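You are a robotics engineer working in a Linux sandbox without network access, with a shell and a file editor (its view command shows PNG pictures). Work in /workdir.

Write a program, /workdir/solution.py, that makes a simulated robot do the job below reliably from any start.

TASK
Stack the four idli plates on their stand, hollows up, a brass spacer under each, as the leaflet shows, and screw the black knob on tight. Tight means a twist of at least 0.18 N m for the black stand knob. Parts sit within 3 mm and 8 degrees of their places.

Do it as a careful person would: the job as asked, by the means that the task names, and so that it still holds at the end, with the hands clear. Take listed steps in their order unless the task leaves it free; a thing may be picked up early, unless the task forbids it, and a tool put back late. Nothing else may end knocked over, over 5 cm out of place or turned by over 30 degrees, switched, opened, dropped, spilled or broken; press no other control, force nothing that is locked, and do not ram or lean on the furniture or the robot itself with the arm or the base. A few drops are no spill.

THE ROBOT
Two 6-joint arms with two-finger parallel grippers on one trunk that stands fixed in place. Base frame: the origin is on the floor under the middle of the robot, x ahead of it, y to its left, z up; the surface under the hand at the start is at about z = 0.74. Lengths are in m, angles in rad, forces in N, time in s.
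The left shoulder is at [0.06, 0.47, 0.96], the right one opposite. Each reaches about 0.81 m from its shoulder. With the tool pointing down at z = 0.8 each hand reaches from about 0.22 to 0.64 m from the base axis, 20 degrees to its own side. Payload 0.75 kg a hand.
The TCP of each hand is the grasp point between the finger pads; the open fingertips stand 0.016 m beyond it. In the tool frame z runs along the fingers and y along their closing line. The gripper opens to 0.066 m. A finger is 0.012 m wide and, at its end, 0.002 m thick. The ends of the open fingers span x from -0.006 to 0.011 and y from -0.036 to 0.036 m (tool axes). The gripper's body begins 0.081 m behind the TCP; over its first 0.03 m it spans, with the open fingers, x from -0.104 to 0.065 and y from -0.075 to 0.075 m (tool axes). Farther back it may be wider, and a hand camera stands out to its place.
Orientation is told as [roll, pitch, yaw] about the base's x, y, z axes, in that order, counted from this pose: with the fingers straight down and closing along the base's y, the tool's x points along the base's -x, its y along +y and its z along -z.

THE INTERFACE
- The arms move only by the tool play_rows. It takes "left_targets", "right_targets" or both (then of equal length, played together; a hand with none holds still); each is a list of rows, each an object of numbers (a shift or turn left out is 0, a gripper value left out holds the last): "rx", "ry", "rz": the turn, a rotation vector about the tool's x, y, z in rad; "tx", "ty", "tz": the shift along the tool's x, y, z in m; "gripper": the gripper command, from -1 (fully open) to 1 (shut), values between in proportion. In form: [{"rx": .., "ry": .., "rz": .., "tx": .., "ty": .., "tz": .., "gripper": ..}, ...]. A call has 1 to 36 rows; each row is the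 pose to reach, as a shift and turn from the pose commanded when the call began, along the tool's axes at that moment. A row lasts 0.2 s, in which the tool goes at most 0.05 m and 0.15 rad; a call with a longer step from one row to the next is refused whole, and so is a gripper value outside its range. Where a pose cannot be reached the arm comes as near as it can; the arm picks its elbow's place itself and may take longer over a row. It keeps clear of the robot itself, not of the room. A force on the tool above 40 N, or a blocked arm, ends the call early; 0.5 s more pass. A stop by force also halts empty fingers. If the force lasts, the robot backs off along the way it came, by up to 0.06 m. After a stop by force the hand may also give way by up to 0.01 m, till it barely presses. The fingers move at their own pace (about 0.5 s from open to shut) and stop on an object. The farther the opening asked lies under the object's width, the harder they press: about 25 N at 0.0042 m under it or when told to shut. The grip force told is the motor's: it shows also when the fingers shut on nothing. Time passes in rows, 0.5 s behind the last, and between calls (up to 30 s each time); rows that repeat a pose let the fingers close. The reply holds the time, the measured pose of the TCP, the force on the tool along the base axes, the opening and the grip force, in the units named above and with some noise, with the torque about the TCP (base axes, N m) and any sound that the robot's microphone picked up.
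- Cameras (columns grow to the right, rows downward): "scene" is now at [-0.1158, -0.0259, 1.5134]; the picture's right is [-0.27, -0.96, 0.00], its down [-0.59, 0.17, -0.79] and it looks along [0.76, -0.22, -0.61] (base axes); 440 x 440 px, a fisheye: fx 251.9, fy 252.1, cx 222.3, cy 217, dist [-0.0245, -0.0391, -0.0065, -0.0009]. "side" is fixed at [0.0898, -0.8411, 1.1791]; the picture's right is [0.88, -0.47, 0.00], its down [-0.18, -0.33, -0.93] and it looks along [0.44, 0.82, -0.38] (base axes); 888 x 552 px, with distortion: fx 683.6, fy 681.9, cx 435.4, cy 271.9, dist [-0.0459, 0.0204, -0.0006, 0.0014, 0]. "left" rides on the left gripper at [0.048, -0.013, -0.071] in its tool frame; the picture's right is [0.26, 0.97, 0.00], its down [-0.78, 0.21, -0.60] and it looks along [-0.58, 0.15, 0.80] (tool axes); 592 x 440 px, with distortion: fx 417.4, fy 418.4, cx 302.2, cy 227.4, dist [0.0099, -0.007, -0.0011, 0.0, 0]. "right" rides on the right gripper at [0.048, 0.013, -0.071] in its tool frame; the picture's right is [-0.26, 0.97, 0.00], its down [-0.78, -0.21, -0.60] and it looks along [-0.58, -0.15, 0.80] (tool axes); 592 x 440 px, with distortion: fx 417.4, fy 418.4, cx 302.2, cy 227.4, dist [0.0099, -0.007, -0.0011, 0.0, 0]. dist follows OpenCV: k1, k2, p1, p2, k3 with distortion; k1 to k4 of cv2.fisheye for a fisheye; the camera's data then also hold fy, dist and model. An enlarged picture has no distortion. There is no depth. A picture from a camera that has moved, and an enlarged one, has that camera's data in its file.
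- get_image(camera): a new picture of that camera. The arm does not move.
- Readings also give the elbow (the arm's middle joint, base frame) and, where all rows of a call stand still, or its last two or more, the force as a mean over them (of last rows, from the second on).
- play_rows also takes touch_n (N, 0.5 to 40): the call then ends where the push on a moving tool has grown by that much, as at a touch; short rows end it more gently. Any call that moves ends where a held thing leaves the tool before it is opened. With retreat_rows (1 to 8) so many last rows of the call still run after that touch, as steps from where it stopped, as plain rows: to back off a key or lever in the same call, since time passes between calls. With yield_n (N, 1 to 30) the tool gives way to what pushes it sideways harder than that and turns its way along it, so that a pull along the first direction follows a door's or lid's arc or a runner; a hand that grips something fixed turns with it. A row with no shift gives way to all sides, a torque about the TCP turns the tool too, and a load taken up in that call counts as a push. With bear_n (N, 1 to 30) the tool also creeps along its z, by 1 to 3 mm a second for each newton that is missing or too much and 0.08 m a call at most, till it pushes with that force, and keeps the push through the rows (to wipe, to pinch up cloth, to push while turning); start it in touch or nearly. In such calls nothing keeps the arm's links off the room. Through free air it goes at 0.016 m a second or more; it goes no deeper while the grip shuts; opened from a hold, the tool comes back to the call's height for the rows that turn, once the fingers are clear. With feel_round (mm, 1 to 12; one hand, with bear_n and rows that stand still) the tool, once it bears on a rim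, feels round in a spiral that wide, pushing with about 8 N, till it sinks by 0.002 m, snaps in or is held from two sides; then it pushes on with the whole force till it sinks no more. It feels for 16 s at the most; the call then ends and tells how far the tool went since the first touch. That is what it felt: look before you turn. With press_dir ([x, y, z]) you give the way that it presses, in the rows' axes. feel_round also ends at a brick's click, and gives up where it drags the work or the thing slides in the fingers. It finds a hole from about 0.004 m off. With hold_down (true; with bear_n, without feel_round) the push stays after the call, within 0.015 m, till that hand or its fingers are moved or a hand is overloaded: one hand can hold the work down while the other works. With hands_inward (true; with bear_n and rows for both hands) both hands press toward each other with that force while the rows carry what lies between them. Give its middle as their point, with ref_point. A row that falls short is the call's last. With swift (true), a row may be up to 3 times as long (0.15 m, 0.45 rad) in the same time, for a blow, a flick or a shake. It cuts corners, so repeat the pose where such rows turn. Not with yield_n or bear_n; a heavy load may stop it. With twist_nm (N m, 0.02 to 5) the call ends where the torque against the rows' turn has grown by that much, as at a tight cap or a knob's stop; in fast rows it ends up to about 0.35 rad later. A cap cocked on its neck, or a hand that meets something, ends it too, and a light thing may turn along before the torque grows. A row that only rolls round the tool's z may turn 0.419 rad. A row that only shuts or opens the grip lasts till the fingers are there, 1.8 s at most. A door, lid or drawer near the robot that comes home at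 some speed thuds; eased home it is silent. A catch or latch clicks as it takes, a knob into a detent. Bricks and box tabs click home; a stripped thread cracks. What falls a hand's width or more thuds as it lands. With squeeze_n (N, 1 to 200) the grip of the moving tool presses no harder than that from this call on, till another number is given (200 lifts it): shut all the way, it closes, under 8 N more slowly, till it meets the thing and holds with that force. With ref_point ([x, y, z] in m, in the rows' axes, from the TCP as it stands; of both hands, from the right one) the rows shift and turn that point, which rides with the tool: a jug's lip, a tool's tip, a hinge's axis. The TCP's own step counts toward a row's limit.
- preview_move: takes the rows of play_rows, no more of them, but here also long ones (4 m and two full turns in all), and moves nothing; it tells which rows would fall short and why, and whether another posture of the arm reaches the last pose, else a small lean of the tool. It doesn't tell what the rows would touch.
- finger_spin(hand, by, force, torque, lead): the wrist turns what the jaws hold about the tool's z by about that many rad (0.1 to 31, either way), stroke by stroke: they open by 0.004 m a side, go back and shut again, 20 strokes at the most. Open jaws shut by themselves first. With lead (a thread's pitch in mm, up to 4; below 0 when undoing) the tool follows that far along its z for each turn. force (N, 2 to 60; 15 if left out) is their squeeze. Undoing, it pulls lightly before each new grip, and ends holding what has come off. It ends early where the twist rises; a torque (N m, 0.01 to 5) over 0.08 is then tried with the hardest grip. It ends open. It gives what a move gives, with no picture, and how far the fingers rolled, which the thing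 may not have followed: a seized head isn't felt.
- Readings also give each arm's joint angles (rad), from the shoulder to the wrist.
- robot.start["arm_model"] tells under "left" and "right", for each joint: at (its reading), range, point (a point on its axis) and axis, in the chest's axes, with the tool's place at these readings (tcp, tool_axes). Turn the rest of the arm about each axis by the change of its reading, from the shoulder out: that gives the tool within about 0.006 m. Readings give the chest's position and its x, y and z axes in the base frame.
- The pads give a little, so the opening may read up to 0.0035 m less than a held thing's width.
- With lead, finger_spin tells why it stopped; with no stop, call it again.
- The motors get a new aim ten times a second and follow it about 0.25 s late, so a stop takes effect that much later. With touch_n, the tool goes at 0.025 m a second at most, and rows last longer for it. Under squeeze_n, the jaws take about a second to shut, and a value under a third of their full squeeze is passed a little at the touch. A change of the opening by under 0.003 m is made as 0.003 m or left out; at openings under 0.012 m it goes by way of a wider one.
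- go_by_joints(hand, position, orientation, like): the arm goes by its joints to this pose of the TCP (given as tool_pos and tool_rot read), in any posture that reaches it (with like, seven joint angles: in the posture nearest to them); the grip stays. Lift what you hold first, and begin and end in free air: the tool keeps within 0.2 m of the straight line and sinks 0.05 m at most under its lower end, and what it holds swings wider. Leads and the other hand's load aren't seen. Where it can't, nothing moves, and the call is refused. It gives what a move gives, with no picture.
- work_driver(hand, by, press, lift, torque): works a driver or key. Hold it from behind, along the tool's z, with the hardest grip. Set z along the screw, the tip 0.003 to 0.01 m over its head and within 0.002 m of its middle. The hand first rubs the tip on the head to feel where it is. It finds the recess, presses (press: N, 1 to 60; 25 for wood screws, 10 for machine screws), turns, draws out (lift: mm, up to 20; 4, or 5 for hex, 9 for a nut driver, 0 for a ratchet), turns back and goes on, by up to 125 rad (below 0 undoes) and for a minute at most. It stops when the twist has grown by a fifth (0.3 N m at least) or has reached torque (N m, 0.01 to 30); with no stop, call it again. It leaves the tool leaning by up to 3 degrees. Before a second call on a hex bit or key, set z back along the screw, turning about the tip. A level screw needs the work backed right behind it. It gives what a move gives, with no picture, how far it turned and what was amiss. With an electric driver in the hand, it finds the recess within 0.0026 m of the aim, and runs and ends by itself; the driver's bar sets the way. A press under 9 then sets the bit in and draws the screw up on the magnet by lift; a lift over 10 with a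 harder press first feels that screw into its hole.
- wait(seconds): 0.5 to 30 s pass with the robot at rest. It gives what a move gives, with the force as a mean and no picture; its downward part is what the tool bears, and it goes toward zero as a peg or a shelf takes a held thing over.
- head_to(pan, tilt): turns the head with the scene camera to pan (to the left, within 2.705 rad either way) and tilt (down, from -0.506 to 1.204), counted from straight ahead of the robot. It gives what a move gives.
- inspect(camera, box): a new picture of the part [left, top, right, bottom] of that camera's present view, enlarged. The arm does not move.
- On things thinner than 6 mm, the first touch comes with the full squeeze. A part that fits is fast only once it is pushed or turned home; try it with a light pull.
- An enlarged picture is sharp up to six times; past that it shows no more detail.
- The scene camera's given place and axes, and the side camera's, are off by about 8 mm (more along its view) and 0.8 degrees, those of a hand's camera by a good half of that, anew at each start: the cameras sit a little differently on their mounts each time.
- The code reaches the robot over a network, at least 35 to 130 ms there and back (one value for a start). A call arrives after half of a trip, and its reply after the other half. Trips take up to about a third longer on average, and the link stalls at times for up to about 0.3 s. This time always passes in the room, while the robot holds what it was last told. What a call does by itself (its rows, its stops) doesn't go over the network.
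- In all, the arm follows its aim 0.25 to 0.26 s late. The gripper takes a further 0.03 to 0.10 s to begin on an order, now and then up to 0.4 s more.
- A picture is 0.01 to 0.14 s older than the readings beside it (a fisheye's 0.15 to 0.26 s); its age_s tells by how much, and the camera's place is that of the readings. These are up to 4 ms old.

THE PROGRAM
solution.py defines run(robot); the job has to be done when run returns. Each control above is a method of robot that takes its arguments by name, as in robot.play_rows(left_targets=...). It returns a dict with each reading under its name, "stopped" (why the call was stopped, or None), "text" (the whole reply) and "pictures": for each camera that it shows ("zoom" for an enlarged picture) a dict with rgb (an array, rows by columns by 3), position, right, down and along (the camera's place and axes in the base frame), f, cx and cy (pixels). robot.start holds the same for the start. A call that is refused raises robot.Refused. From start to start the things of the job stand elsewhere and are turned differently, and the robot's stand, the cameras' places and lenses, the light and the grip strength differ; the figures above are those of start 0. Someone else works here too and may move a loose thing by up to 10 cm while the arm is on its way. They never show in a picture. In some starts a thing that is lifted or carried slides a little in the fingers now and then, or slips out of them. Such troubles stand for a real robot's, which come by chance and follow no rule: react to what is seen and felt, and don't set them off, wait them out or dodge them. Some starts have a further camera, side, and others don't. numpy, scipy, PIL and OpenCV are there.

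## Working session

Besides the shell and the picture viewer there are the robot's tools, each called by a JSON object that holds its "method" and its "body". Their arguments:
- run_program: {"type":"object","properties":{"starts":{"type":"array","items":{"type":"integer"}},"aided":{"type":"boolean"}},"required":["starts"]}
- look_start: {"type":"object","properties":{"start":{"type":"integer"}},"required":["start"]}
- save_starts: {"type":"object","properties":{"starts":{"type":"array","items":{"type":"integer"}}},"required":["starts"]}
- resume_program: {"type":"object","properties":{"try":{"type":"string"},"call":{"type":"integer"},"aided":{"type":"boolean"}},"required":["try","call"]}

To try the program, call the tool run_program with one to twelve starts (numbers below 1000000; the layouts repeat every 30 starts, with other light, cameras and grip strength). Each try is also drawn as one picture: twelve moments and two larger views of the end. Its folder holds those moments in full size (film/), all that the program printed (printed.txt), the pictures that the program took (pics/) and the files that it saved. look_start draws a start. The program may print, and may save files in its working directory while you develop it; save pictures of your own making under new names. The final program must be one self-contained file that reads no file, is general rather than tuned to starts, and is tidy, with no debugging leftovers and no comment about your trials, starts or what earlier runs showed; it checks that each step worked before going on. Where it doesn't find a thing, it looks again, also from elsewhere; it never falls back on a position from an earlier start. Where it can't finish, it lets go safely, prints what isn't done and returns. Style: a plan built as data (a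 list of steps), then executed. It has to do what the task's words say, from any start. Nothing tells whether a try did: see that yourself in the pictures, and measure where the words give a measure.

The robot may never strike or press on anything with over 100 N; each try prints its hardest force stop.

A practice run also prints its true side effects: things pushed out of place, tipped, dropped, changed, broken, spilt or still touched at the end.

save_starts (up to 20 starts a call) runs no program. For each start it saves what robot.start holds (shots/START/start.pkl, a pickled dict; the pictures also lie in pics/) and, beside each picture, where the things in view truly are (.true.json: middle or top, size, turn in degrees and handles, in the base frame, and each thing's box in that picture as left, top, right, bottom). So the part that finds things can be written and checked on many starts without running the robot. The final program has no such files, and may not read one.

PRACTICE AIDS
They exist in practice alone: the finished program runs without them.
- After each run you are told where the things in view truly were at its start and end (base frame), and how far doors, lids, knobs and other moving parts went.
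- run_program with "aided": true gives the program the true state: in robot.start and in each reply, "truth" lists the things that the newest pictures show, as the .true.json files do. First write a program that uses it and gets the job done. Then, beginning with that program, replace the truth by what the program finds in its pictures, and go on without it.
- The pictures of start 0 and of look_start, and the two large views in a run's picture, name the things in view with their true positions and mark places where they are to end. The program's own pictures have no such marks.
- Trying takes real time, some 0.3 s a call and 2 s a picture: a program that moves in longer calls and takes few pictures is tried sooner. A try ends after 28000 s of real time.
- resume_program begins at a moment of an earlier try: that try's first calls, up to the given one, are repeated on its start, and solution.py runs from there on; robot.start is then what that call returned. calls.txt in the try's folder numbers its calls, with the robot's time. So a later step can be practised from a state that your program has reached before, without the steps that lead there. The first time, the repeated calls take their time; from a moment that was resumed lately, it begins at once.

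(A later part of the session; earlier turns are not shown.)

```bash
cd /workdir; cat src/10_geometry.py src/20_camera.py src/30_things.py
```

```text
import itertools
import math

import cv2
import numpy as np
from scipy.ndimage import gaussian_filter1d
from scipy.spatial.transform import Rotation

# ---------------------------------------------------------------- geometry

UP = np.array([0.0, 0.0, 1.0])
LEVEL = np.eye(3)
THIRD = 2 * math.pi / 3
DEG = math.pi / 180


class Trouble(Exception):
    """A step did not work out."""


def unit(v):
    return np.asarray(v, float) / np.linalg.norm(v)


def wrap(angle, period=2 * math.pi):
    return (angle + period / 2) % period - period / 2


def flat(v):
    return np.array([v[0], v[1], 0.0])


def toward(azimuth):
    return np.array([math.cos(azimuth), math.sin(azimuth), 0.0])


def azimuth_of(v):
    return math.atan2(v[1], v[0])


def lean_of(v):
    return math.atan2(math.hypot(v[0], v[1]), v[2])


def turn(vector):
    """Rotation matrix of a rotation vector."""
    return cv2.Rodrigues(np.asarray(vector, float))[0]


def turn_of(R):
    return Rotation.from_matrix(R).as_rotvec()


def leaning(x, y):
    return turn([x, y, 0.0])


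def frame_of(axis):
    """The smallest rotation that takes the vertical to this axis."""
    return turn(toward(azimuth_of(axis) + math.pi / 2) * lean_of(axis))


def hand_frame(heading, tilt):
    """Tool axes with the fingers tilted from straight down toward heading, and closing across it."""
    return turn(UP * heading) @ turn([0, -tilt, 0]) @ np.diag([-1.0, 1.0, -1.0])


def heading_of(R):
    return math.atan2(-R[0, 1], R[1, 1])


def robust_fit(residual, start, prior, spread, rounds=6):
    """Gauss-Newton with Cauchy weights. Residuals are in units of their own scatter; the unknowns
    have the given prior values and spreads. Returns the unknowns, their covariance and the residuals."""
    x, spread = np.array(start, float), np.asarray(spread, float)
    for _ in range(rounds):
        r = residual(x)
        J = np.array([(residual(x + step) - r) * 1e3 for step in np.diag(spread * 1e-3)]).T
        scale = max(2.0, 1.5 * np.median(np.abs(r))) if len(r) else 1.0
        w = 1 / (1 + (r / scale) ** 2)
        cov = np.linalg.inv(J.T @ (w[:, None] * J) + np.eye(len(x)))
        x = x - spread * (cov @ (J.T @ (w * r) + (x - prior) / spread))
    return x, cov * np.outer(spread, spread), residual(x)


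# ---------------------------------------------------------------- pictures

class View:
    """One picture with its camera's model."""

    def __init__(self, picture):
        self.rgb = np.asarray(picture['rgb'], np.float32)
        self.h, self.w = self.rgb.shape[:2]
        self.pos = np.array(picture['position'], float)
        axes = np.array([picture['right'], picture['down'], picture['along']], float).T
        self.R = Rotation.from_matrix(axes).as_matrix()
        self.f = np.array([picture['f'], picture.get('fy', picture['f'])], float)
        self.c = np.array([picture['cx'], picture['cy']], float)
        self.dist = np.array(picture['dist'], float) if picture.get('dist') is not None else None
        self.fisheye = picture.get('model') == 'fisheye'
        self.tones = np.log(self.rgb + 40)
        self.grey = np.log(self.rgb.mean(2) + 40)
        self.hands = []

    def project(self, points):
        Q = (np.asarray(points, float) - self.pos) @ self.R
        xy = Q[..., :2] / np.maximum(Q[..., 2:], 1e-3)
        if self.dist is not None:
            k = self.dist
            r2 = (xy ** 2).sum(-1, keepdims=True)
            if self.fisheye:
                r = np.sqrt(r2) + 1e-12
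                t = np.arctan(r)
                xy = xy * t * (1 + k[0] * t ** 2 + k[1] * t ** 4 + k[2] * t ** 6 + k[3] * t ** 8) / r
            else:
                r2 = np.minimum(r2, 2.0)
                x, y = xy[..., :1], xy[..., 1:]
                skew = [2 * k[2] * x * y + k[3] * (r2 + 2 * x * x), k[2] * (r2 + 2 * y * y) + 2 * k[3] * x * y]
                xy = xy * (1 + k[0] * r2 + k[1] * r2 ** 2) + np.concatenate(skew, -1)
        return xy * self.f + self.c

    def pixels_per_metre(self, point):
        return self.f[0] / np.linalg.norm(point - self.pos)

    def inside(self, uv, margin=2):
        u, v = uv[..., 0], uv[..., 1]
        return (u > margin) & (u < self.w - 1 - margin) & (v > margin) & (v < self.h - 1 - margin)

    def shows(self, points):
        """Which points lie in the picture with no known finger in front of them."""
        seen = self.inside(self.project(points), 4)
        back = self.pos - points
        back = back / np.linalg.norm(back, axis=1, keepdims=True)
        rays = points[:, None] + back[:, None] * (0.001 * 1.09 ** np.arange(8, 70) - 0.001)[:, None]
        ahead = (rays - self.pos) @ self.R[:, 2] > 0
        for p, R, opening in self.hands:
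            seen &= ~(in_fingers((rays - p) @ R, opening) & ahead).any(1)
        return seen

    def flattened(self, centre, half, res, axes=LEVEL):
        """The picture resampled on a square of a plane, and which of it was seen."""
        g = np.arange(-half, half + res / 2, res)
        uv = self.project(centre + g[None, :, None] * axes[:, 0] + g[:, None, None] * axes[:, 1])
        shrink = res * self.pixels_per_metre(centre)
        source = cv2.GaussianBlur(self.rgb, (0, 0), 0.4 * shrink) if shrink > 1.3 else self.rgb
        return sample(source, uv), self.inside(uv)

    def box_round(self, points):
        """A box for inspect, shaped like the picture, that holds these points."""
        uv = self.project(points)
        size = np.array([self.w, self.h])
        half = size / 2 * np.clip(((uv.max(0) - uv.min(0)) / size).max(), 1 / 6, 1)
        middle = np.clip((uv.max(0) + uv.min(0)) / 2, half, size - half)
        return [int(round(v)) for v in (*(middle - half), *(middle + half))]


def sample(image, uv):
    points = np.asarray(uv, np.float32).reshape(-1, 2)
    padded = np.vstack([points, np.zeros((-len(points) % 1024, 2), np.float32)]).reshape(-1, 1024, 2)
    values = cv2.remap(image, padded, None, cv2.INTER_LINEAR, borderMode=cv2.BORDER_REPLICATE)
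    return values.reshape(-1, *image.shape[2:])[:len(points)].reshape(uv.shape[:-1] + image.shape[2:])


def ball(centre, radius):
    """Points on a sphere, to say what an enlarged picture has to hold."""
    d = np.array([[x, y, z] for x in (-1, 0, 1) for y in (-1, 0, 1) for z in (-1, 0, 1) if x or y or z], float)
    return centre + radius * d / np.linalg.norm(d, axis=1, keepdims=True)


# An outline model is an array of rows: a point, the edge's tangent there, and the outward direction.

def line_edges(a, b, outward, n):
    a, b = np.array(a, float), np.array(b, float)
    s = (np.arange(n)[:, None] + 0.5) / n
    return np.hstack([a + s * (b - a), np.tile(unit(b - a), (n, 1)), np.tile(outward, (n, 1))])


def arc_edges(centre, axes, r, z, n, first=0.0, last=2 * math.pi):
    a = first + (last - first) * (np.arange(n) + 0.5) / n
    outward = np.c_[np.cos(a), np.sin(a)] @ axes[:, :2].T
    tangent = np.c_[-np.sin(a), np.cos(a)] @ axes[:, :2].T
    return np.hstack([centre + r * outward + z * axes[:, 2], tangent, outward])


def facing(view, centre, axes, r):
    """The angles round a cylinder between which its wall faces the camera."""
    v = axes.T @ (view.pos - centre)
    half = math.acos(min(0.95, r / max(math.hypot(v[0], v[1]), 1e-6)))
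    return azimuth_of(v) - half, azimuth_of(v) + half


def near_edges(view, centre, axes, r, z, n):
    return arc_edges(centre, axes, r, z, n, *facing(view, centre, axes, r))


def far_edges(view, centre, axes, r, z, n):
    first, last = facing(view, centre, axes, r)
    return arc_edges(centre, axes, r, z, n, last, first + 2 * math.pi)


def wall_edges(view, centre, axes, r, low, high, n):
    sides = [axes @ toward(a) for a in facing(view, centre, axes, r)]
    return np.vstack([line_edges(centre + r * d + low * axes[:, 2], centre + r * d + high * axes[:, 2], d, n)
                      for d in sides])


def hull_edges(view, corners, n):
    """The outline of the convex body with these corners."""
    ring = corners[cv2.convexHull(np.float32(view.project(corners)), returnPoints=False)[:, 0]]
    ring = np.vstack([ring, ring[0]])
    length = np.r_[0, np.cumsum(np.linalg.norm(np.diff(view.project(ring), axis=0), axis=1))]
    points = np.array([np.interp(np.linspace(0, length[-1], 3 * n + 1), length, c) for c in ring.T]).T
    return np.hstack([points[1::3], points[2::3] - points[:-1:3], points[1::3] - corners.mean(0)])


def outline(view, edges):
    """Picture points and outward normals of an outline model."""
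    uv = view.project(edges[:, :3])
    t = view.project(edges[:, :3] + 1e-5 * edges[:, 3:6]) - uv
    normal = t[:, ::-1] * [1, -1] / (np.linalg.norm(t, axis=1, keepdims=True) + 1e-12)
    outward = view.project(edges[:, :3] + 1e-5 * edges[:, 6:9]) - uv
    return uv, normal * np.where((normal * outward).sum(1) < 0, -1, 1)[:, None]


def edge_steps(image, uv, normal, reach, smooth):
    """The offset along each normal to the best step within reach, and that step's height.
    In a grey image only steps from dark inside to light outside count."""
    s = np.arange(-reach - 3 * smooth, reach + 3 * smooth + 0.01, 0.5)
    line = uv[:, None] + s[:, None] * normal[:, None]
    aside = smooth * (normal[:, ::-1] * [1, -1])[:, None]
    profile = sum(sample(image, line + k * aside) for k in (-1, 0, 1)) / 3
    d = gaussian_filter1d(profile, 2 * smooth, axis=1, order=1, mode='nearest') * 5 * smooth
    d = np.maximum(d, 0) if image.ndim == 2 else np.sqrt((d ** 2).mean(2))
    peak = np.zeros(d.shape, bool)
    peak[:, 1:-1] = (d[:, 1:-1] >= d[:, :-2]) & (d[:, 1:-1] > d[:, 2:])
    score = np.where(peak & (np.abs(s) <= reach), np.sqrt(d) * np.exp(-0.5 * (s / reach) ** 2), 0)
    k = np.clip(score.argmax(1), 1, len(s) - 2)
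    a, b, c = (d[np.arange(len(uv)), k + i] for i in (-1, 0, 1))
    return s[k] + 0.5 * np.clip((c - a) / 2 / np.maximum(2 * b - a - c, 1e-9), -1, 1), b * (score.max(1) > 0)


def shift_scores(view, image, edges, shifts, blur, enough):
    """How well the outline lies on the picture's edges after each shift, from 0 to 1."""
    smooth = cv2.GaussianBlur(image, (0, 0), blur)
    gu, gv = (cv2.Sobel(smooth, -1, *order, ksize=1) * 1.25 * blur for order in ((1, 0), (0, 1)))
    normal = outline(view, edges)[1].astype(np.float32)
    nu, nv = (normal[:, i] if image.ndim == 2 else normal[:, i, None] for i in (0, 1))
    scores = []
    for batch in np.array_split(shifts, 1 + len(shifts) // 2000):
        uv = view.project(edges[:, :3] + batch[:, None])
        u, v = sample(gu, uv), sample(gv, uv)
        across, along = u * nu + v * nv, u * nv - v * nu
        if image.ndim == 3:
            across, along = np.sqrt((across ** 2).mean(2)), np.sqrt((along ** 2).mean(2))
        step = np.maximum(across - np.abs(along), 0)
        scores.append((step / (step + enough) * view.inside(uv)).mean(1))
    return np.concatenate(scores)


def grid(reach, step):
    axes = [np.arange(-round(r / step), round(r / step) + 1) * step for r in reach]
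    return np.stack(np.meshgrid(*axes, indexing='ij'), -1).reshape(-1, 3)


def fit_outline(view, image, model, start, prior, spread, reaches, least, smooth=1.0):
    """Draws model(x) onto the picture's edges. Returns x, its covariance, and for each visible
    point of the outline whether an edge lies on it (nan for the hidden ones)."""
    x = np.array(start, float)
    for reach in reaches:
        edges = model(x)
        uv, normal = outline(view, edges)
        offset, height = edge_steps(image, uv, normal, reach, smooth)
        seen = view.shows(edges[:, :3])
        use = seen & (height > least)
        target = uv + offset[:, None] * normal
        scatter = max(0.3 * smooth, reach / 8)
        x, cov, r = robust_fit(lambda x: ((view.project(model(x)[:, :3]) - target) * normal).sum(1)[use] / scatter,
                               x, prior, np.array(spread) / 3, 3)
    hits = np.where(seen, 0.0, np.nan)
    hits[use] = np.abs(r) * scatter < smooth
    return x, cov, hits


def share(hits):
    seen = ~np.isnan(hits)
    return hits[seen].mean() if seen.sum() >= 0.25 * len(hits) else 0.0


def dark_spots(image, seen, sigma, least):
    """Centres and strengths of small round dark spots, strongest first."""
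    G = cv2.GaussianBlur(np.log(image.mean(2) + 40), (0, 0), sigma)
    xx, yy = cv2.Sobel(G, -1, 2, 0, ksize=1) * sigma ** 2, cv2.Sobel(G, -1, 0, 2, ksize=1) * sigma ** 2
    xy = cv2.Sobel(G, -1, 1, 1, ksize=3) * sigma ** 2 / 4
    weak = (xx + yy) / 2 - np.hypot((xx - yy) / 2, xy)
    S = np.sqrt(np.maximum(xx * yy - xy ** 2, 0)) * (weak > 0)
    peak = (S == cv2.dilate(S, np.ones((5, 5)))) & (weak > least) & (weak > 0.4 * S) & seen
    peak[[0, -1]] = peak[:, [0, -1]] = False
    y, x = np.nonzero(peak)
    order = np.argsort(-weak[y, x])[:300]
    y, x = y[order], x[order]

    def between(a, b):
        return np.clip((b - a) / 2 / np.maximum(2 * S[y, x] - a - b, 1e-9), -1, 1)

    return np.c_[x + between(S[y, x - 1], S[y, x + 1]), y + between(S[y - 1, x], S[y + 1, x])], weak[y, x]


# ---------------------------------------------------------------- the things and how to find them

TABLE, TRAY = 0.740, 0.744
FOOT_RADIUS, FOOT_RIM, BOSS_TOP = 0.068, 0.0035, 0.016
ROD_RADIUS, ROD_TOP = 0.003, 0.180
TIP_RADIUS, CHAMFER, THREAD, PITCH = 0.002, 0.002, 0.0121, 0.001
BORE_RADIUS, MOUTH_RADIUS = 0.0036, 0.0048       # a bore widens at its lower end
SPACER_RADIUS, SPACER_HEIGHT = 0.009, 0.015
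PLATE_RADIUS, HUB_RADIUS, HUB_HEIGHT = 0.080, 0.010, 0.023
PLATE_FACE = 0.0123                     # the face with the vents, above the hub's lower end
VENT_GROUP = np.array([[0.054, 0, 0], [0.062, 0, 0], [0.069, 0.005, 0], [0.069, -0.005, 0]])
VENTS = np.vstack([VENT_GROUP @ turn(UP * k * THIRD).T for k in range(3)])
KNOB_RADIUS, KNOB_HEIGHT, STEM_RADIUS, STEM_HEIGHT = 0.0159, 0.029, 0.009, 0.0157
KNOB_CROWN = (0.0155, 0.0272)            # radius and height of the rounded edge as it shows from above
KNOB_HEAD = [(KNOB_RADIUS, STEM_HEIGHT), (KNOB_RADIUS, 0.026), (0.015, 0.0281), (0.0129, KNOB_HEIGHT)]
KNOB_STEM = [(STEM_RADIUS, 0), (STEM_RADIUS, STEM_HEIGHT)]
RADIUS = {'spacer': SPACER_RADIUS, 'plate': PLATE_RADIUS, 'knob': KNOB_RADIUS, 'foot': FOOT_RADIUS}
HEIGHT = {'spacer': SPACER_HEIGHT, 'plate': HUB_HEIGHT, 'knob': KNOB_HEIGHT}
MIDDLE = {'plate': PLATE_FACE, 'spacer': SPACER_HEIGHT, 'knob': 0.022, 'foot': 0.002}     # the height of what is seen
FINGER_END = 0.016


class Thing:
    """A round thing: the middle of its underside, its axes, and how well the picture bore it out."""

    def __init__(self, kind, base, axes=LEVEL, quality=1.0, tumbled=False):
        self.kind, self.base, self.axes = kind, np.array(base, float), axes
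        self.quality, self.tumbled = quality, tumbled

    @property
    def axis(self):
        return self.axes[:, 2]

    @property
    def yaw(self):
        return azimuth_of(self.axes[:, 0])

    def at(self, height):
        return self.base + height * self.axis

    @property
    def centre(self):
        return self.at(HEIGHT[self.kind] / 2)

    def reversed(self):
        """The same thing with its other end counted as the top."""
        return Thing(self.kind, self.at(HEIGHT[self.kind]), self.axes * [1, -1, -1])

    def in_hand(self, p, R):
        """The thing in the axes of a tool with this pose."""
        return Thing(self.kind, R.T @ (self.base - p), R.T @ self.axes)


def in_fingers(points, opening):
    """Which points, given in tool axes, lie inside a finger."""
    x, y, back = points[..., 0], np.abs(points[..., 1]) - opening / 2, FINGER_END - points[..., 2]
    return ((back > -0.0005) & (back < 0.1) & (y > 0.0003) & (y < 0.003 + 0.43 * back)
            & (x > -0.002 - 0.3 * back) & (x < 0.009 + 0.21 * back))


def finger_edges(opening):
    """The fingers' outline as the hand's own camera sees it, in tool axes."""
    edges = []
    for s in (1, -1):
        y = opening / 2
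        edges += [line_edges([-0.00225, s * (y + 0.00017), 0.014], [-0.01585, s * (y + 0.00393), -0.024], [0, -s, 0], 20),
                  line_edges([0.00666, s * y, FINGER_END], [-0.00003, s * y, FINGER_END], [0, -s, 0], 8),
                  line_edges([0.00857, s * (y + 0.00296), 0.014], [0.01389, s * (y + 0.01415), -0.012], [1, 0, 1], 20)]
    return np.vstack(edges)


def find_mount(view, opening):
    """How the camera sits off its nominal place on the hand (shift and turn), from the fingers in
    a view whose camera is given in tool axes. Returns None if they were not made out."""
    edges = finger_edges(opening)
    shifts = grid([0.014, 0.014, 0.016], 0.001)
    start = np.r_[-shifts[shift_scores(view, view.grey, edges[::2], shifts, 4.0, 0.4).argmax()], 0, 0, 0]

    def model(x):
        R = turn(x[3:])
        return np.hstack([(edges[:, :3] - view.pos - x[:3]) @ R + view.pos, edges[:, 3:6] @ R, edges[:, 6:] @ R])

    x, _, hits = fit_outline(view, view.grey, model, start, np.zeros(6), [0.006] * 3 + [0.006] * 3, (10, 5, 3, 2), 0.2)
    return x if share(hits) > 0.65 else None


def vent_groups(z, power):
    """Groups of four spots (complex positions) in the vents' pattern: spots, plate's centre, direction."""
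    groups = []
    for i, j in zip(*np.nonzero(np.abs(np.abs(z[:, None] - z) - 0.008) < 0.002)):
        miss = [np.abs(z - z[j] - (z[j] - z[i]) * (7 + 5j * s) / 8) for s in (1, -1)]
        if max(m.min() for m in miss) < 0.0017:
            spots = [i, j, miss[0].argmin(), miss[1].argmin()]
            way = (z[spots[2]] + z[spots[3]]) / 2 - z[i]
            groups.append((spots, z[j] - 0.062 * way / abs(way), np.angle(way)))
    return sorted(groups, key=lambda group: -power[group[0]].min())[:16]


def find_plate(view, near, reach=0.04, axis=UP):
    """The plate nearest to a guessed place, from the vent holes; its x axis points at a group of them."""
    res, half = 0.0004, PLATE_RADIUS + reach
    axes = frame_of(axis)
    middle = near + PLATE_FACE * axis
    xy, power = dark_spots(*view.flattened(middle, half, res, axes), 0.0012 / res, 0.015)
    xy = xy * res - half
    uv = view.project(middle + xy @ axes[:, :2].T)
    groups = vent_groups(xy[:, 0] + 1j * xy[:, 1], power)
    scale = view.pixels_per_metre(middle)

    def axes_of(x):
        return leaning(*x[3:5]) @ turn(UP * x[5])

    def vents(x):
        return view.project(VENTS @ axes_of(x).T + x[:3])

    found = []
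    for spots, centre, yaw in groups:
        pairs = dict(enumerate(spots))
        for others, other_centre, other_yaw in groups:
            k = int(round((other_yaw - yaw) / THIRD)) % 3
            if 4 * k not in pairs and abs(other_centre - centre) < 0.035 and abs(wrap(other_yaw - yaw, THIRD)) < 0.35:
                pairs.update({4 * k + n: spot for n, spot in enumerate(others)})
        x = prior = np.r_[middle + axes[:, :2] @ [centre.real, centre.imag], turn_of(axes)[:2], yaw]
        for gate in (0.003, 0.0012, 0.0006, 0.0006):
            holes, seen = list(pairs), uv[list(pairs.values())]
            x, _, _ = robust_fit(lambda x: (vents(x)[holes] - seen).ravel() / 0.12, x, prior,
                                 [0.03] * 3 + [0.06, 0.06, 0.5], 4)
            D = np.linalg.norm(vents(x)[:, None] - uv, axis=2)
            pairs = {n: D[n].argmin() for n in range(len(VENTS)) if D[n].min() < max(gate * scale, 1.0)}
            if len(pairs) < 4:
                break
        plate = Thing('plate', x[:3] - PLATE_FACE * axes_of(x)[:, 2], axes_of(x), len(pairs))
        if len(pairs) >= 6 and np.linalg.norm(plate.base - near) < reach + 0.02:
            found.append(plate)
            if len(pairs) >= 8:
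                break
    return max(found, key=lambda plate: plate.quality, default=None)


def spacer_edges(view, base, axes):
    return np.vstack([arc_edges(base, axes, SPACER_RADIUS, SPACER_HEIGHT, 48),
                      arc_edges(base, axes, BORE_RADIUS, SPACER_HEIGHT, 24),
                      wall_edges(view, base, axes, SPACER_RADIUS, 0.001, SPACER_HEIGHT - 0.001, 5),
                      near_edges(view, base, axes, SPACER_RADIUS, 0, 10)])


def knob_edges(view, base, axes):
    first, last = facing(view, base, axes, KNOB_RADIUS)
    return np.vstack([far_edges(view, base, axes, *KNOB_CROWN, 40),
                      arc_edges(base, axes, KNOB_RADIUS, STEM_HEIGHT, 12, first + 0.1, first + 0.9),
                      arc_edges(base, axes, KNOB_RADIUS, STEM_HEIGHT, 12, last - 0.9, last - 0.1)])


def foot_edges(view, base, axes):
    return np.vstack([far_edges(view, base, axes, FOOT_RADIUS - 0.0003, FOOT_RIM, 50),
                      near_edges(view, base, axes, FOOT_RADIUS - 0.0014, FOOT_RIM + 0.0005, 20),
                      near_edges(view, base, axes, FOOT_RADIUS, 0, 20),
                      wall_edges(view, base, axes, ROD_RADIUS, BOSS_TOP + 0.004, 0.05, 8)])


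def hub_edges(view, base, axes):
    return np.vstack([arc_edges(base, axes, HUB_RADIUS, HUB_HEIGHT, 48), arc_edges(base, axes, BORE_RADIUS, HUB_HEIGHT, 24)])


def find_outline(view, kind, near, reach, axes=LEVEL, lean=0.003):
    """The spacer, knob, foot or plate's hub within reach (along x, y and z) of a guessed place."""
    edges, image, size, least = {'spacer': (spacer_edges, view.tones, SPACER_RADIUS, 0.04),
                                 'plate': (hub_edges, view.tones, HUB_RADIUS, 0.02),
                                 'knob': (knob_edges, view.grey, KNOB_RADIUS, 0.06),
                                 'foot': (foot_edges, view.tones, FOOT_RADIUS, 0.03)}[kind]
    scale = view.pixels_per_metre(near)
    step = max(size / 16, max(reach) / 50, np.prod(reach) ** (1 / 3) / 12)
    blur = max(1.0, 0.7 * step * scale)
    shifts = grid(reach, step)
    start = near + shifts[shift_scores(view, image, edges(view, near, axes)[::2], shifts, blur, 4 * least).argmax()]
    x, cov, hits = fit_outline(view, image, lambda x: edges(view, x[:3], leaning(*x[3:]) @ axes), np.r_[start, 0, 0],
                               np.r_[near, 0, 0], np.r_[np.maximum(reach, 2e-4), lean, lean],
                               (2 * blur + 2, blur + 2, 3, 2), least)
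    return Thing(kind, x[:3], leaning(*x[3:]) @ axes, share(hits))


def tumbled_edges(view, thing):
    """The outline of a spacer, plate or knob whichever way it lies."""
    if thing.kind == 'knob':
        parts = [hull_edges(view, np.vstack([arc_edges(thing.base, thing.axes, r, z, 24)[:, :3] for r, z in part]), n)
                 for part, n in ((KNOB_HEAD, 40), (KNOB_STEM, 26))]
        rings = [np.float32(view.project(part[:, :3])) for part in parts]
        return np.array([edge for part, ring, other in zip(parts, rings, rings[::-1]) for edge, uv in zip(part, ring)
                         if cv2.pointPolygonTest(other, uv, False) < 0])
    end, bore = (thing, BORE_RADIUS) if (view.pos - thing.centre) @ thing.axis > 0 else (thing.reversed(), MOUTH_RADIUS)
    if thing.kind == 'spacer':
        return np.vstack([arc_edges(end.base, end.axes, r, SPACER_HEIGHT, 20) for r in (bore, SPACER_RADIUS)]
                         + [wall_edges(view, end.base, end.axes, SPACER_RADIUS, 0.001, SPACER_HEIGHT - 0.001, 6),
                            near_edges(view, end.base, end.axes, SPACER_RADIUS, 0, 10)])
    return np.vstack([hub_edges(view, end.base, end.axes)[::2], arc_edges(thing.base, thing.axes, PLATE_RADIUS, PLATE_FACE, 30)])


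def find_tumbled(views, kind, middle, reach, axis, lean):
    """The thing whose middle is within reach (along x, y and z) of a guessed place, and whose axis is
    within so much lean of a guessed one, from one view or more."""
    def best(middle, axis, shifts, blur):
        thing = Thing(kind, middle - HEIGHT[kind] / 2 * axis, frame_of(axis))
        scores = np.array([shift_scores(view, view.grey if kind == 'knob' else view.tones, tumbled_edges(view, thing), shifts,
                                        max(1.0, blur * view.pixels_per_metre(middle)), 0.12) for view in views])
        n = scores.sum(0).argmax()
        return (scores[:, n] + scores.max(1)).mean() / 2, middle + shifts[n], axis

    def round_about(axis, lean, apart):
        return [frame_of(axis) @ turn(UP * a) @ leaning(b, 0) @ UP for b in np.arange(0, lean + 1e-6, apart)
                for a in np.linspace(0, 2 * math.pi, max(1, round(2 * math.pi * math.sin(b) / apart)), endpoint=False)]

    step, apart = 0.002, (6 if kind == 'plate' else 20) * DEG
    found = [best(middle, way, grid(reach, step), 0.6 * step) for way in round_about(axis, lean, apart)]
    for count in (5, 2, 1):
        step, apart = step / 2, apart / 2
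        shifts = grid(np.minimum(reach, 3 * step), step)
        found = [max((best(middle, way, shifts, 0.6 * step) for way in round_about(axis, min(lean, apart), apart)), key=lambda f: f[0])
                 for _, middle, axis in sorted(found, key=lambda f: -f[0])[:count]]
    quality, middle, axis = found[0]
    return Thing(kind, middle - HEIGHT[kind] / 2 * axis, frame_of(axis), quality, True)


def thread_scores(view, tip, ways, shifts):
    """How much more the picture is striped like a thread on the rod than beside it, after each shift in a plane."""
    res, half = 0.0001, np.abs(shifts).max() + 0.018
    grey = np.log(view.flattened(tip, half, res, ways.T)[0].mean(2) + 40)
    wave = np.exp(2j * math.pi * res / PITCH * np.arange(len(grey)))[:, None] * (grey - cv2.GaussianBlur(grey, (0, 0), 5))
    stripes = np.float32(np.hypot(*(cv2.GaussianBlur(part, (0, 0), 2, sigmaY=10) for part in (wave.real, wave.imag))))
    stripes /= stripes + 0.01

    def mean_at(columns, heights):
        points = [[x * ROD_RADIUS, z - drop * math.sqrt(max(1 - x * x, 0))] for x in columns for z in heights]
        return sample(stripes, (shifts[:, None] + points + half) / res).mean(1)

    drop = ROD_RADIUS * (view.pos - tip)[2] / np.linalg.norm(flat(view.pos - tip))
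    columns, heights = (-0.85, -0.6, -0.2, 0.2, 0.6, 0.85), np.linspace(-0.01, -0.003, 5)
    return (mean_at(columns, heights) - 0.6 * mean_at((-1.4, -1.15, 1.15, 1.4), heights)
            - 0.4 * mean_at(columns, (0.001, 0.003, 0.005)))


def rod_scores(view, tip, bare, shifts, step):
    """How well the picture shows the rod, with a length of it bare, after each shift of its tip."""
    ways = np.array([unit(np.cross(UP, tip - view.pos)), UP])
    edges = [wall_edges(view, tip, LEVEL, ROD_RADIUS, -bare, -CHAMFER, 20), far_edges(view, tip, LEVEL, TIP_RADIUS, 0, 20),
             near_edges(view, tip, LEVEL, ROD_RADIUS, -THREAD, 8)]
    edges += [line_edges(tip + TIP_RADIUS * side, tip + ROD_RADIUS * side - CHAMFER * UP, side, 4) for side in (ways[0], -ways[0])]
    rays, ahead = tip + shifts - view.pos, np.cross(*ways)
    on_plane = (view.pos + rays * ((tip - view.pos) @ ahead / (rays @ ahead))[:, None] - tip) @ ways.T
    plane = grid([*np.abs(on_plane).max(0), 0], step)[:, :2]
    blur = max(1.0, 0.00018 * view.pixels_per_metre(tip))
    scores = shift_scores(view, view.tones, np.vstack(edges), plane @ ways, blur, 0.04) + thread_scores(view, tip, ways, plane)
    return sample(np.float32(scores).reshape(len(set(plane[:, 0])), -1).T, (on_plane - plane[0]) / step)


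def find_rod(views, tip, bare, reach):
    """The rod's tip within reach (along x, y and z) of a guessed place, from one view or more."""
    for reach, step in ((reach, 0.00025), ([0.0012] * 3, 0.0001)):
        shifts = grid(reach, step)
        scores = np.array([rod_scores(view, tip, bare, shifts, step) for view in views])
        best = scores.sum(0).argmax()
        tip = tip + shifts[best]
    return Thing('rod', tip, quality=scores[:, best].min())


def find_held_plate(view, hub):
    """The plate whose hub has been found, with the turn and lean that the visible vents show."""
    res, half = 0.0004, PLATE_RADIUS
    xy, _ = dark_spots(*view.flattened(hub.at(PLATE_FACE), half, res, hub.axes), 0.0012 / res, 0.015)
    uv = view.project(hub.at(PLATE_FACE) + (xy * res - half) @ hub.axes[:, :2].T)
    top, arms = hub.at(HUB_HEIGHT), (VENTS + (PLATE_FACE - HUB_HEIGHT) * UP) @ hub.axes.T
    gate = 0.0008 * view.pixels_per_metre(top)

    def misses(x):
        return view.project(top + arms @ turn(x).T)[:, None] - uv

    if len(uv) == 0:
        return None
    turns = [hub.axes @ [a, b, c] for a in (-0.015, 0, 0.015) for b in (-0.015, 0, 0.015) for c in np.arange(-0.3, 0.3, 0.008)]
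    x = max(turns, key=lambda x: np.maximum(1.5 * gate - np.linalg.norm(misses(x), axis=2).min(1), 0).sum())
    for _ in range(2):
        D = np.linalg.norm(misses(x), axis=2)
        holes = np.nonzero(D.min(1) < 1.5 * gate)[0]
        x, _, r = robust_fit(lambda x: misses(x)[holes, D.argmin(1)[holes]].ravel() / 0.4, x, hub.axis * (x @ hub.axis),
                             [0.008, 0.008, 0.008], 3)
    axes = turn(x) @ hub.axes
    plate = Thing('plate', top - HUB_HEIGHT * axes[:, 2], axes, len(holes))
    return plate if len(holes) >= 3 and np.abs(r).max() < 4 else None
```

```bash
cd /workdir; cat src/40_survey.py src/50_arm.py src/55_head.py
```

```text
# ---------------------------------------------------------------- surveying the table

NEAR, FAR, WIDE = 0.16, 0.82, 0.76       # the part of the table that is surveyed
CELL = 0.00125


def mosaic(views):
    """Pictures from one place, joined into one whose pixels are equal squares of the table top."""
    eye = views[0].pos
    x, y = np.meshgrid(np.arange(FAR, NEAR, -CELL), np.arange(WIDE, -WIDE, -CELL), indexing='ij')
    points = np.stack([x, y, np.full_like(x, TABLE)], -1)
    total, weights = np.zeros(points.shape), np.full(x.shape, 1e-6)
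    for view in views:
        uv = view.project(points)
        weight = np.clip(np.minimum(uv, [view.w - 1, view.h - 1] - uv).min(2), 0, 20) * view.f[0] ** 4 * 1e-11
        total += weight[..., None] * sample(view.rgb, uv)
        weights += weight
    top = View(dict(rgb=total / weights[..., None], position=eye, right=[0, -1, 0], down=[-1, 0, 0], along=-UP,
                    f=(eye[2] - TABLE) / CELL, cx=(WIDE - eye[1]) / CELL, cy=(FAR - eye[0]) / CELL))
    top.points, top.seen = points, weights > 1e-3
    return top


def ring_mean(image, inner, outer):
    n = int(outer / CELL) + 1
    r = CELL * np.hypot(*np.mgrid[-n:n + 1, -n:n + 1])
    kernel = np.float32((r >= inner) & (r <= outer))
    return cv2.filter2D(image, -1, kernel / kernel.sum())


def best_places(points, scores, least, apart, count):
    places = []
    while len(places) < count and scores.max() > least:
        places.append(points[scores.argmax()])
        scores = np.where(np.linalg.norm(points - places[-1], axis=1) < apart, least, scores)
    return places


def likely_places(top, kind, floor, upright=True):
    """Where things of a kind may stand, the likeliest first."""
    if kind in ('plate', 'foot'):
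        radius, rim = (PLATE_RADIUS, PLATE_FACE + 0.002) if kind == 'plate' else (FOOT_RADIUS, FOOT_RIM)
        middle = np.array([(NEAR + FAR) / 2, 0, floor])
        shifts = grid([(FAR - NEAR) / 2, WIDE, 0], 0.005)
        scores = shift_scores(top, top.tones, arc_edges(middle, LEVEL, radius, rim, 36), shifts, 2.5, 0.1)
        return best_places(middle + shifts, scores, 0.2, 0.05, 6)
    if kind == 'spacer':
        red, green, blue = np.moveaxis(top.tones, 2, 0)
        yellow = np.minimum(green - blue, 0.25 + 2 * (red - green)) - 1.5 * np.maximum(red - green - 0.3, 0)
        scores = ring_mean(yellow, 0.005 * upright, 0.008) - ring_mean(yellow, 0.012, 0.016)
        if upright:
            scores = np.minimum(scores, ring_mean(top.grey, 0.005, 0.008) - ring_mean(top.grey, 0, 0.0025))
        height, least = SPACER_HEIGHT, 0.08
    else:
        brightest = top.tones.max(2)
        dark = np.clip((np.median(brightest[top.seen]) - 0.45 - brightest) / 0.2, 0, 1)
        scores = ring_mean(dark, 0, 0.015) - 2 * ring_mean(dark, 0.027, 0.035)
        height, least = KNOB_HEIGHT - 0.009, 0.3
    points = top.points.reshape(-1, 3)
    points = top.pos + (points - top.pos) * (top.pos[2] - floor - height) / (top.pos[2] - TABLE) - height * UP
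    return best_places(points, scores.ravel(), least, 0.017 if kind == 'spacer' else 0.04, 6)


def free_room(top, foot, height):
    """For each pixel of the table, how far the bare table top reaches round it. What the stand hides,
    with plates up to this height, counts as bare."""
    tones = cv2.GaussianBlur(top.tones, (0, 0), 1.0)
    distance = np.linalg.norm(top.points[..., :2] - foot[:2], axis=2)
    change = tones - np.median(tones[(distance > 0.085) & (distance < 0.11) & (top.points[..., 0] < foot[0] + 0.03)], 0)
    light = change.mean(2)
    bare = np.uint8((np.abs(change - light[..., None]).max(2) < 0.12) & (np.abs(light) < 0.4))
    bare[distance < FOOT_RADIUS + 0.006] = 1
    for length, width in ((ROD_TOP, 0.02), (height, 0.2 * (height > 0.04))):
        ends = top.project(np.array([foot, foot + length * UP])).round().astype(int).tolist()
        cv2.line(bare, *map(tuple, ends), 1, 1 + int(width / CELL))
    bare = cv2.morphologyEx(bare, cv2.MORPH_CLOSE, np.ones((3, 3), np.uint8))
    return room_in(bare)


def clear_room(top):
    """For each pixel of the table, how far it is from any edge; a tray's floor counts as clear, too."""
    tones = cv2.GaussianBlur(top.tones, (0, 0), 1.5)
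    slope = np.hypot(*np.gradient(tones, axis=(0, 1))).max(2)
    return room_in(np.uint8((slope < 0.035) & top.seen))


def room_in(mask):
    return CELL * cv2.distanceTransform(np.pad(mask, 1), cv2.DIST_L2, cv2.DIST_MASK_PRECISE)[1:-1, 1:-1]


class Eye:
    """What any camera can do with its method look()."""

    def table(self):
        return mosaic([self.look()])

    def find(self, kind, near, reach):
        """A thing that stands near a guessed place, or None. It is given the guess's height."""
        view = self.look(ball(near, max(RADIUS[kind], KNOB_RADIUS) + reach + 0.01))
        if kind == 'plate':
            thing = find_plate(view, near, reach + 0.025)
        else:
            thing = find_outline(view, kind, near, [reach, reach, 0.01 if kind == 'foot' else 0], lean=0.01)
            thing = thing if thing.quality > 0.6 else None
        if thing is not None:
            middle = thing.at(MIDDLE[kind]) - view.pos
            thing.seen_height, thing.eye, thing.ray = thing.base[2], view.pos, view.R.T @ unit(middle)
            thing.base = view.pos + middle * (near[2] + MIDDLE[kind] - view.pos[2]) / middle[2] - MIDDLE[kind] * UP
        return thing

    def gather(self, top, kind, floor):
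        """The things of a kind in a view of the table, each borne out by an enlarged picture."""
        things = []
        for place in likely_places(top, kind, floor):
            thing = self.find(kind, place, 0.012)
            if thing is not None and all(np.linalg.norm(thing.base - other.base) > 0.015 for other in things):
                things.append(thing)
                yield thing


# ---------------------------------------------------------------- the arms

SIDES = ('left', 'right')
JOINTS = [0, 1, 3, 4, 5, 6]
OPEN = 0.066
WRIST = 0.2                              # from the wrist's middle to the TCP
SLACK = np.array([0.003, 0.010, 0.0045, 0.0035, 0.0035, 0.003])     # friction's dead band in each joint
CAMERA_PLACE = {'left': np.array([0.0484, -0.01285, -0.0706]), 'right': np.array([0.0484, 0.01285, -0.0706])}
CAMERA_AXES = {'left': turn([-0.54376, -0.41816, 1.26407]), 'right': turn([-0.44824, -0.58211, 1.75944])}


class Chain:
    """An arm's kinematics, from the model that the robot tells."""

    def __init__(self, start, side):
        model = start['arm_model'][side]
        chest, chest_axes = np.array(start['chest position']), np.array(start['chest axes']).T
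        self.at = np.array(model['at'])[JOINTS]
        self.range = np.array(model['range'])[JOINTS]
        self.points = np.array(model['point'])[JOINTS] @ chest_axes.T + chest
        self.axes = np.array([unit(chest_axes @ model['axis'][j]) for j in JOINTS])
        self.tcp = chest_axes @ model['tcp'] + chest
        self.tool = Rotation.from_matrix(chest_axes @ np.array(model['tool_axes']).T).as_matrix()
        self.shoulder = self.points[1]
        self.sign = np.sign(self.axes[0, 2])
        self.reach = sum(np.linalg.norm(self.points[a] - self.points[b]) for a, b in ((1, 2), (2, 4)))

    def forward(self, q):
        """The tool's place and axes, and each joint's point and axis."""
        R, t = np.eye(3), np.zeros(3)
        points, axes = [], []
        for point, axis, angle in zip(self.points, self.axes, q - self.at):
            points.append(R @ point + t)
            axes.append(R @ axis)
            step = turn(axis * angle)
            t, R = t + R @ (point - step @ point), R @ step
        return R @ self.tcp + t, R @ self.tool, np.array(points), np.array(axes)

    def error(self, q, p, R):
        """How far a pose lies from that of q, and the Jacobian at q."""
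        here, axes_here, points, axes = self.forward(q)
        return np.r_[p - here, turn_of(R @ axes_here.T)], np.vstack([np.cross(axes, here - points).T, axes.T])

    def inverse(self, p, R, seed=None):
        """Joint angles for a pose, or None."""
        if np.linalg.norm(p - WRIST * R[:, 2] - self.shoulder) > self.reach - 0.003:
            return None
        if seed is None:
            bearing = azimuth_of(p - WRIST * R[:, 2] - self.shoulder)
            seed = [self.sign * bearing, 0.2, 1.7, 0, 1.2, self.sign * wrap(bearing - heading_of(R))]
        q = np.array(seed, float)
        for _ in range(40):
            e, J = self.error(q, p, R)
            if np.abs(e).max() < 2e-5:
                return q
            step = np.linalg.solve(J.T @ J + 1e-5 * np.eye(6), J.T @ e)
            q = np.clip(q + step * min(1, 0.4 / np.abs(step).max()), self.range[:, 0] + 0.08, self.range[:, 1] - 0.08)
        return None


class Arm(Eye):
    """One arm with its camera. Poses are true ones: the motors' readings with the offsets that
    the arm has learned from its own pictures."""

    def __init__(self, body, side):
        self.body, self.side = body, side
        self.chain = Chain(body.now, side)
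        self.offsets, self.mount, self.finger_mount = np.zeros(6), np.zeros(6), np.zeros(6)
        self.lag = np.zeros(6)           # how far the command is reckoned to lie ahead of the motors
        self.sightings = []
        self.held, self.origin = None, None      # the held thing in tool axes, and as it stood before
        self.lens = View(body.now['pictures'][side])
        self.read()

    def read(self):
        """Joint angles from the last reply, refined by the finer reading of the TCP's place."""
        now = self.body.now
        q = np.array(now[self.side + '_joint angles'])[JOINTS]
        R = Rotation.from_euler('xyz', now[self.side + '_tool_rot']).as_matrix() @ hand_frame(0, 0)
        e, J = self.chain.error(q, np.array(now[self.side + '_tool_pos']), R)
        weight = np.array([4, 4, 4, 0.6, 0.6, 0.6]) ** 2
        self.q = q + np.linalg.solve(J.T @ (weight[:, None] * J) + 0.3 * np.eye(6), J.T @ (weight * e))
        self.opening = now[self.side + '_gripper_width']

    def pose(self, q=None):
        return self.chain.forward((self.q if q is None else q) + self.offsets)[:2]

    def joints_for(self, p, R, seed=None):
        q = self.chain.inverse(p, R, None if seed is None else seed + self.offsets)
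        return None if q is None else q - self.offsets

    def strain(self, *poses):
        """How awkward these poses are, for a straight wrist or elbow; endless if one is out of reach."""
        joints = [self.joints_for(*pose) for pose in poses]
        if any(q is None or q[2] < 0.35 for q in joints):
            return math.inf
        return sum(15 * max(0.4 - q[4], 0) + 3 * max(0.9 - q[2], 0) for q in joints)

    def bearing(self, point):
        return azimuth_of(point - self.chain.shoulder)

    def camera(self, p, R, mount=None):
        mount = self.mount if mount is None else mount
        return p + R @ (CAMERA_PLACE[self.side] + mount[:3]), R @ turn(mount[3:]) @ CAMERA_AXES[self.side]

    def viewpoint(self, target, azimuth, elevation, distance):
        """The tool pose from which the camera looks at target along azimuth, down by elevation."""
        along = CAMERA_AXES[self.side][:, 2]
        tilt = math.acos(math.sin(elevation) / math.hypot(along[0], along[2])) - math.atan2(-along[0], along[2])
        R = hand_frame(azimuth - azimuth_of(hand_frame(0, tilt) @ along), tilt)
        return target - distance * R @ along - R @ CAMERA_PLACE[self.side], R

    def look(self, points=None):
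        """A picture, enlarged to what holds the points if any are given."""
        p, R = self.pose()
        self.lens.pos, self.lens.R = self.camera(p, R)
        view = self.body.picture(self.side, None if points is None else self.lens.box_round(points))
        view.pos, view.R = self.lens.pos, self.lens.R
        view.hands = [(*arm.pose(), arm.opening) for arm in self.body.arms.values()]
        return view

    # Learning the offsets

    def note_fingers(self, view):
        pose = view.pos, view.R, view.hands
        view.pos, view.R, view.hands = CAMERA_PLACE[self.side], CAMERA_AXES[self.side], []
        mount = find_mount(view, self.opening)
        view.pos, view.R, view.hands = pose
        return mount

    def note_plate(self, view, plate, name, height):
        """Keeps a sighting of a plate that lies level at this height; name ties sightings of one plate together."""
        self.sightings.append((self.q, view.R.T @ (plate.base - view.pos), view.R.T @ plate.axes, name, height))

    def learn(self):
        """Fits the joints' and the camera's offsets so that all sightings agree."""
        names = sorted({s[3] for s in self.sightings})

        def seen(x):
            rows = []
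            for q, base, axes, _, _ in self.sightings:
                eye, eye_axes = self.camera(*self.chain.forward(q + x[:6])[:2], x[6:12])
                axes = eye_axes @ axes
                rows.append(np.r_[eye + eye_axes @ base, axes[:2, 2], azimuth_of(axes[:, 0])])
            return np.array(rows)

        def residual(x):
            rows, out = seen(x), []
            for name in names:
                mine = [i for i, s in enumerate(self.sightings) if s[3] == name]
                group = rows[mine]
                group[:, 5] = wrap(group[:, 5] - group[0, 5], THIRD)
                mean = group.mean(0)
                out.append(((group - mean) / [4e-4, 4e-4, 4e-4, 0.002, 0.002, 0.003]).ravel())
                out.append([(mean[2] - self.sightings[mine[0]][4]) / 5e-4, mean[3] / 0.002, mean[4] / 0.002])
            return np.concatenate(out)

        prior = np.r_[self.offsets[0], np.zeros(5), self.finger_mount]
        spread = [1e-4, 0.01, 0.01, 0.045, 0.03, 0.04, 3e-4, 3e-4, 4e-4, 0.003, 0.003, 0.003]
        x, _, r = robust_fit(residual, np.r_[self.offsets, self.mount], prior, spread, 7)
        self.offsets, self.mount = x[:6], x[6:]
        return np.median(np.abs(r))

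    # Moving

    def track(self, waypoints, step=0.035, spin=0.13):
        """Joint angles, one set a row, along straight lines through the waypoints (place, axes)."""
        q, path = self.q, []
        p0, R0 = self.pose()
        for p1, R1 in waypoints:
            aside = [wrap(heading_of(R) - self.bearing(p)) for p, R in ((p0, R0), (p1, R1))]
            swing = aside[1] - aside[0] + wrap(self.bearing(p1) - self.bearing(p0))
            rest = turn_of(turn(-UP * swing) @ R1 @ R0.T)
            n = max(1, math.ceil(np.linalg.norm(p1 - p0) / step), math.ceil(math.hypot(swing, np.linalg.norm(rest)) / spin))
            for s in np.arange(1, n + 1) / n:
                q = self.joints_for(p0 + s * (p1 - p0), turn(UP * swing * s) @ turn(rest * s) @ R0, q)
                if q is None:
                    raise Trouble(f'the {self.side} arm cannot reach {np.round(p1, 3)}')
                path.append(q)
            p0, R0 = p1, R1
        return path

    def rows(self, path):
        """Rows for play_rows; each joint is aimed beyond its goal by its dead band."""
        start = self.q + self.lag
        aims, last, lag = [start], self.q, self.lag
        for q in path:
            lag = np.clip(lag + 2 * (q - last), -SLACK, SLACK)
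            aims.append(q + lag)
            last = q
        poses = [self.chain.forward(start)[:2]]
        for a, b in zip(aims, aims[1:]):
            (p0, R0), (p1, R1) = poses[-1], self.chain.forward(b)[:2]
            n = 1 + int(max(np.linalg.norm(p1 - p0) / 0.048, np.linalg.norm(turn_of(R0.T @ R1)) / 0.145))
            poses += [self.chain.forward(a + (b - a) * (i + 1) / n)[:2] for i in range(n)]
        return poses, aims[-1]

    def go(self, *waypoints, step=0.035, opening=None, hold=0, **options):
        path = self.track(waypoints, step)
        return self.body.play({self: path + path[-1:] * hold}, opening, **options)

    def within_reach(self, p, R):
        """This place, drawn in toward the shoulder as far as the reach needs."""
        inward = unit(flat(self.chain.shoulder - p))
        return next((p + d * inward for d in np.arange(0, 0.2, 0.005)
                     if np.linalg.norm(p + d * inward - WRIST * R[:, 2] - self.chain.shoulder) < self.chain.reach - 0.015), p)

    def raised(self, p, R, height):
        """This pose at another height, drawn in and turned toward straight down as far as the joints need."""
        upright = turn_of(hand_frame(heading_of(R), 0) @ R.T)
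        for share in (0, 0.25, 0.5, 0.75, 1):
            S = turn(share * upright) @ R
            place = self.within_reach(np.r_[p[:2], height], S)
            q = self.joints_for(place, S)
            if q is not None and q[4] < self.chain.range[4, 1] - 0.2:
                break
        return place, S

    def over(self, p, R, height):
        """Waypoints up to a height, across at it, and down to a pose."""
        return [self.raised(*pose, height) for pose in (self.pose(), (p, R)) if pose[0][2] < height] + [(p, R)]

    def nudge(self, point, shift, R):
        """Shifts a point of the tool a little, with the joints that answer best, and turns the tool toward R."""
        p, now = self.pose()
        J = self.chain.error(self.q + self.offsets, p, now)[1]
        J[:3] += np.cross(J[3:].T, now @ point).T
        weight = 1 / np.array([3e-4, 3e-4, 6e-4, 0.015, 0.015, 0.015])
        A, e = weight[:, None] * J, weight * np.r_[shift, turn_of(R @ now.T)]
        step = np.linalg.solve(A.T @ A + np.diag((0.3 * SLACK / SLACK.min() ** 2) ** 2 * 0.1), A.T @ e)
        return self.body.play({self: [self.q + step]})

    def point(self, point):
        p, R = self.pose()
        return p + R @ point

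    def settle(self, point, target, R, across, upright, tries=12):
        """Nudges until a point of the tool lies at target, within so much across and upright."""
        for _ in range(tries):
            miss = target - self.point(point)
            if math.hypot(*miss[:2]) < across and abs(miss[2]) < upright:
                break
            self.nudge(point, 0.8 * miss * [1, 1, abs(miss[2]) > 0.5 * upright], R)
        return target - self.point(point)

    def swing(self, centre, angle, **options):
        """Turns the tool about the vertical through centre, by this angle or as far as the joints allow.
        Returns how far it meant to turn, and why it was stopped."""
        p, R = self.pose()
        path, tilted = [self.q], R[2, 2] > -0.998
        count = math.ceil(abs(angle) / 0.1)
        for n in range(count):
            S = turn(UP * angle * (n + 1) / count)
            q = self.joints_for(centre + S @ (p - centre), S @ R, path[-1])
            if q is None or abs(q[5]) > max(2.7, abs(self.q[5])) or tilted and q[2] < min(0.6, path[-1][2]):
                break
            path.append(q)
        angle *= (len(path) - 1) / count
        if tilted or len(path) == 1:
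            return angle, self.body.play({self: path[1:] or path}, **options)
        count = math.ceil(abs(angle) / 0.3)
        return angle, self.body.rows({self.side + '_targets': [{'rz': -angle * (n + 1) / count} for n in range(count)]}, **options)

    def pressing(self, force):
        """Options for play_rows that make the tool press straight down."""
        return {'bear_n': force, 'press_dir': (-self.pose()[1][2]).tolist()}

    def twist(self):
        """The torque about the vertical that the wrist's last joint bears."""
        along = self.chain.forward(self.q)[1][:, 2]
        return float(np.array(self.body.now[self.side + '_torque']) @ along / along[2])

    def stay(self, rows, opening=None, **options):
        return self.body.play({self: [self.q] * rows}, opening, **options)


class Body:
    """The robot: its last readings, its arms, and the calls that move them."""

    def __init__(self, robot):
        self.robot, self.now = robot, robot.start
        self.arms = {side: Arm(self, side) for side in SIDES}

    def call(self, name, **arguments):
        try:
            self.now = getattr(self.robot, name)(**arguments)
        except self.robot.Refused as refusal:
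            raise Trouble(f'{name} was refused: {refusal}')
        for arm in self.arms.values():
            arm.read()
        return self.now

    def picture(self, camera, box=None):
        if box is None:
            return View(self.robot.get_image(camera=camera)['pictures'][camera])
        return View(self.robot.inspect(camera=camera, box=box)['pictures']['zoom'])

    def rows(self, targets, **options):
        """Plays rows. Only a stop on the twist that was asked for is in order; it is returned."""
        stopped = self.call('play_rows', **targets, **options)['stopped']
        if stopped:
            for side in SIDES:
                self.arms[side].lag *= side + '_targets' not in targets
            if 'twist_nm' not in options or 'torque' not in stopped:
                raise Trouble(stopped)
        return stopped

    def play(self, paths, opening=None, **options):
        """Plays joint paths on one arm or both. Returns why it was stopped, or None."""
        plans = {arm: arm.rows(path) for arm, path in paths.items()}
        short = {arm: np.abs(np.array(path) - arm.q).max() < 0.03 for arm, path in paths.items()}
        count = max(len(poses) for poses, _ in plans.values()) - 1
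        for first in range(0, count, 36):
            targets = {}
            for arm, (poses, _) in plans.items():
                poses = poses + poses[-1:] * (count + 1 - len(poses))
                p0, R0 = poses[first]
                rows = [dict(zip(('tx', 'ty', 'tz', 'rx', 'ry', 'rz'), map(float, np.r_[R0.T @ (p - p0), turn_of(R0.T @ R)])))
                        for p, R in poses[first + 1:first + 37]]
                if opening is not None:
                    rows[0]['gripper'] = float(np.clip(1 - 2 * opening / OPEN, -1, 1))
                targets[arm.side + '_targets'] = rows
            if self.rows(targets, **options):
                return self.now['stopped']
        for arm, (_, aim) in plans.items():
            arm.lag = np.clip(aim - (arm.q if short[arm] else paths[arm][-1]), -SLACK, SLACK)
        return None


# ---------------------------------------------------------------- the head

class Head(Eye):
    """The scene camera, with the offset of its mount as learned from what the hands saw."""

    def __init__(self, body):
        self.body, self.mount, self.lens = body, np.zeros(6), None

    def aim(self, pan, tilt):
        self.body.call('head_to', pan=pan, tilt=tilt)
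        self.lens = self.look()

    def look(self, points=None):
        view = self.body.picture('scene', None if points is None else self.lens.box_round(points))
        view.told = view.pos, view.R
        self.correct(view, self.mount)
        view.hands = [(*arm.pose(), arm.opening) for arm in self.body.arms.values()]
        return view

    @staticmethod
    def correct(view, mount):
        p, R = view.told
        view.pos, view.R = p + R @ mount[:3], R @ turn(mount[3:])

    def table(self):
        boxes = [np.array([[x, y + side, TABLE] for x in (NEAR + 0.06, FAR - 0.08) for side in (-0.23, 0.23)])
                 for y in (-0.4, 0, 0.4)]
        return mosaic([self.look()] + [self.look(box) for box in boxes])

    def agree(self, pairs):
        """Sets the mount's offset and the arms' turn about their bases so that all see the things in
        the same places. Each pair is an arm, a thing as that arm saw it, and as the head saw it."""
        arms = list(self.body.arms.values())

        def residual(x):
            self.correct(self.lens, x[:6])
            out = []
            for arm, by_arm, by_head in pairs:
                pivot = arm.chain.points[0]
                point = pivot + turn(arm.chain.axes[0] * x[6 + arms.index(arm)]) @ (by_arm.at(MIDDLE[by_arm.kind]) - pivot)
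                out.append((self.lens.R.T @ unit(point - self.lens.pos) - by_head.ray) / 0.001)
            return np.concatenate(out)

        x, _, r = robust_fit(residual, np.zeros(8), np.zeros(8), [0.008] * 3 + [0.014] * 3 + [0.02] * 2, 8)
        self.mount = x[:6]
        self.correct(self.lens, self.mount)
        for arm, change in zip(arms, x[6:]):
            arm.offsets[0] += change
        return np.abs(r).max()
```

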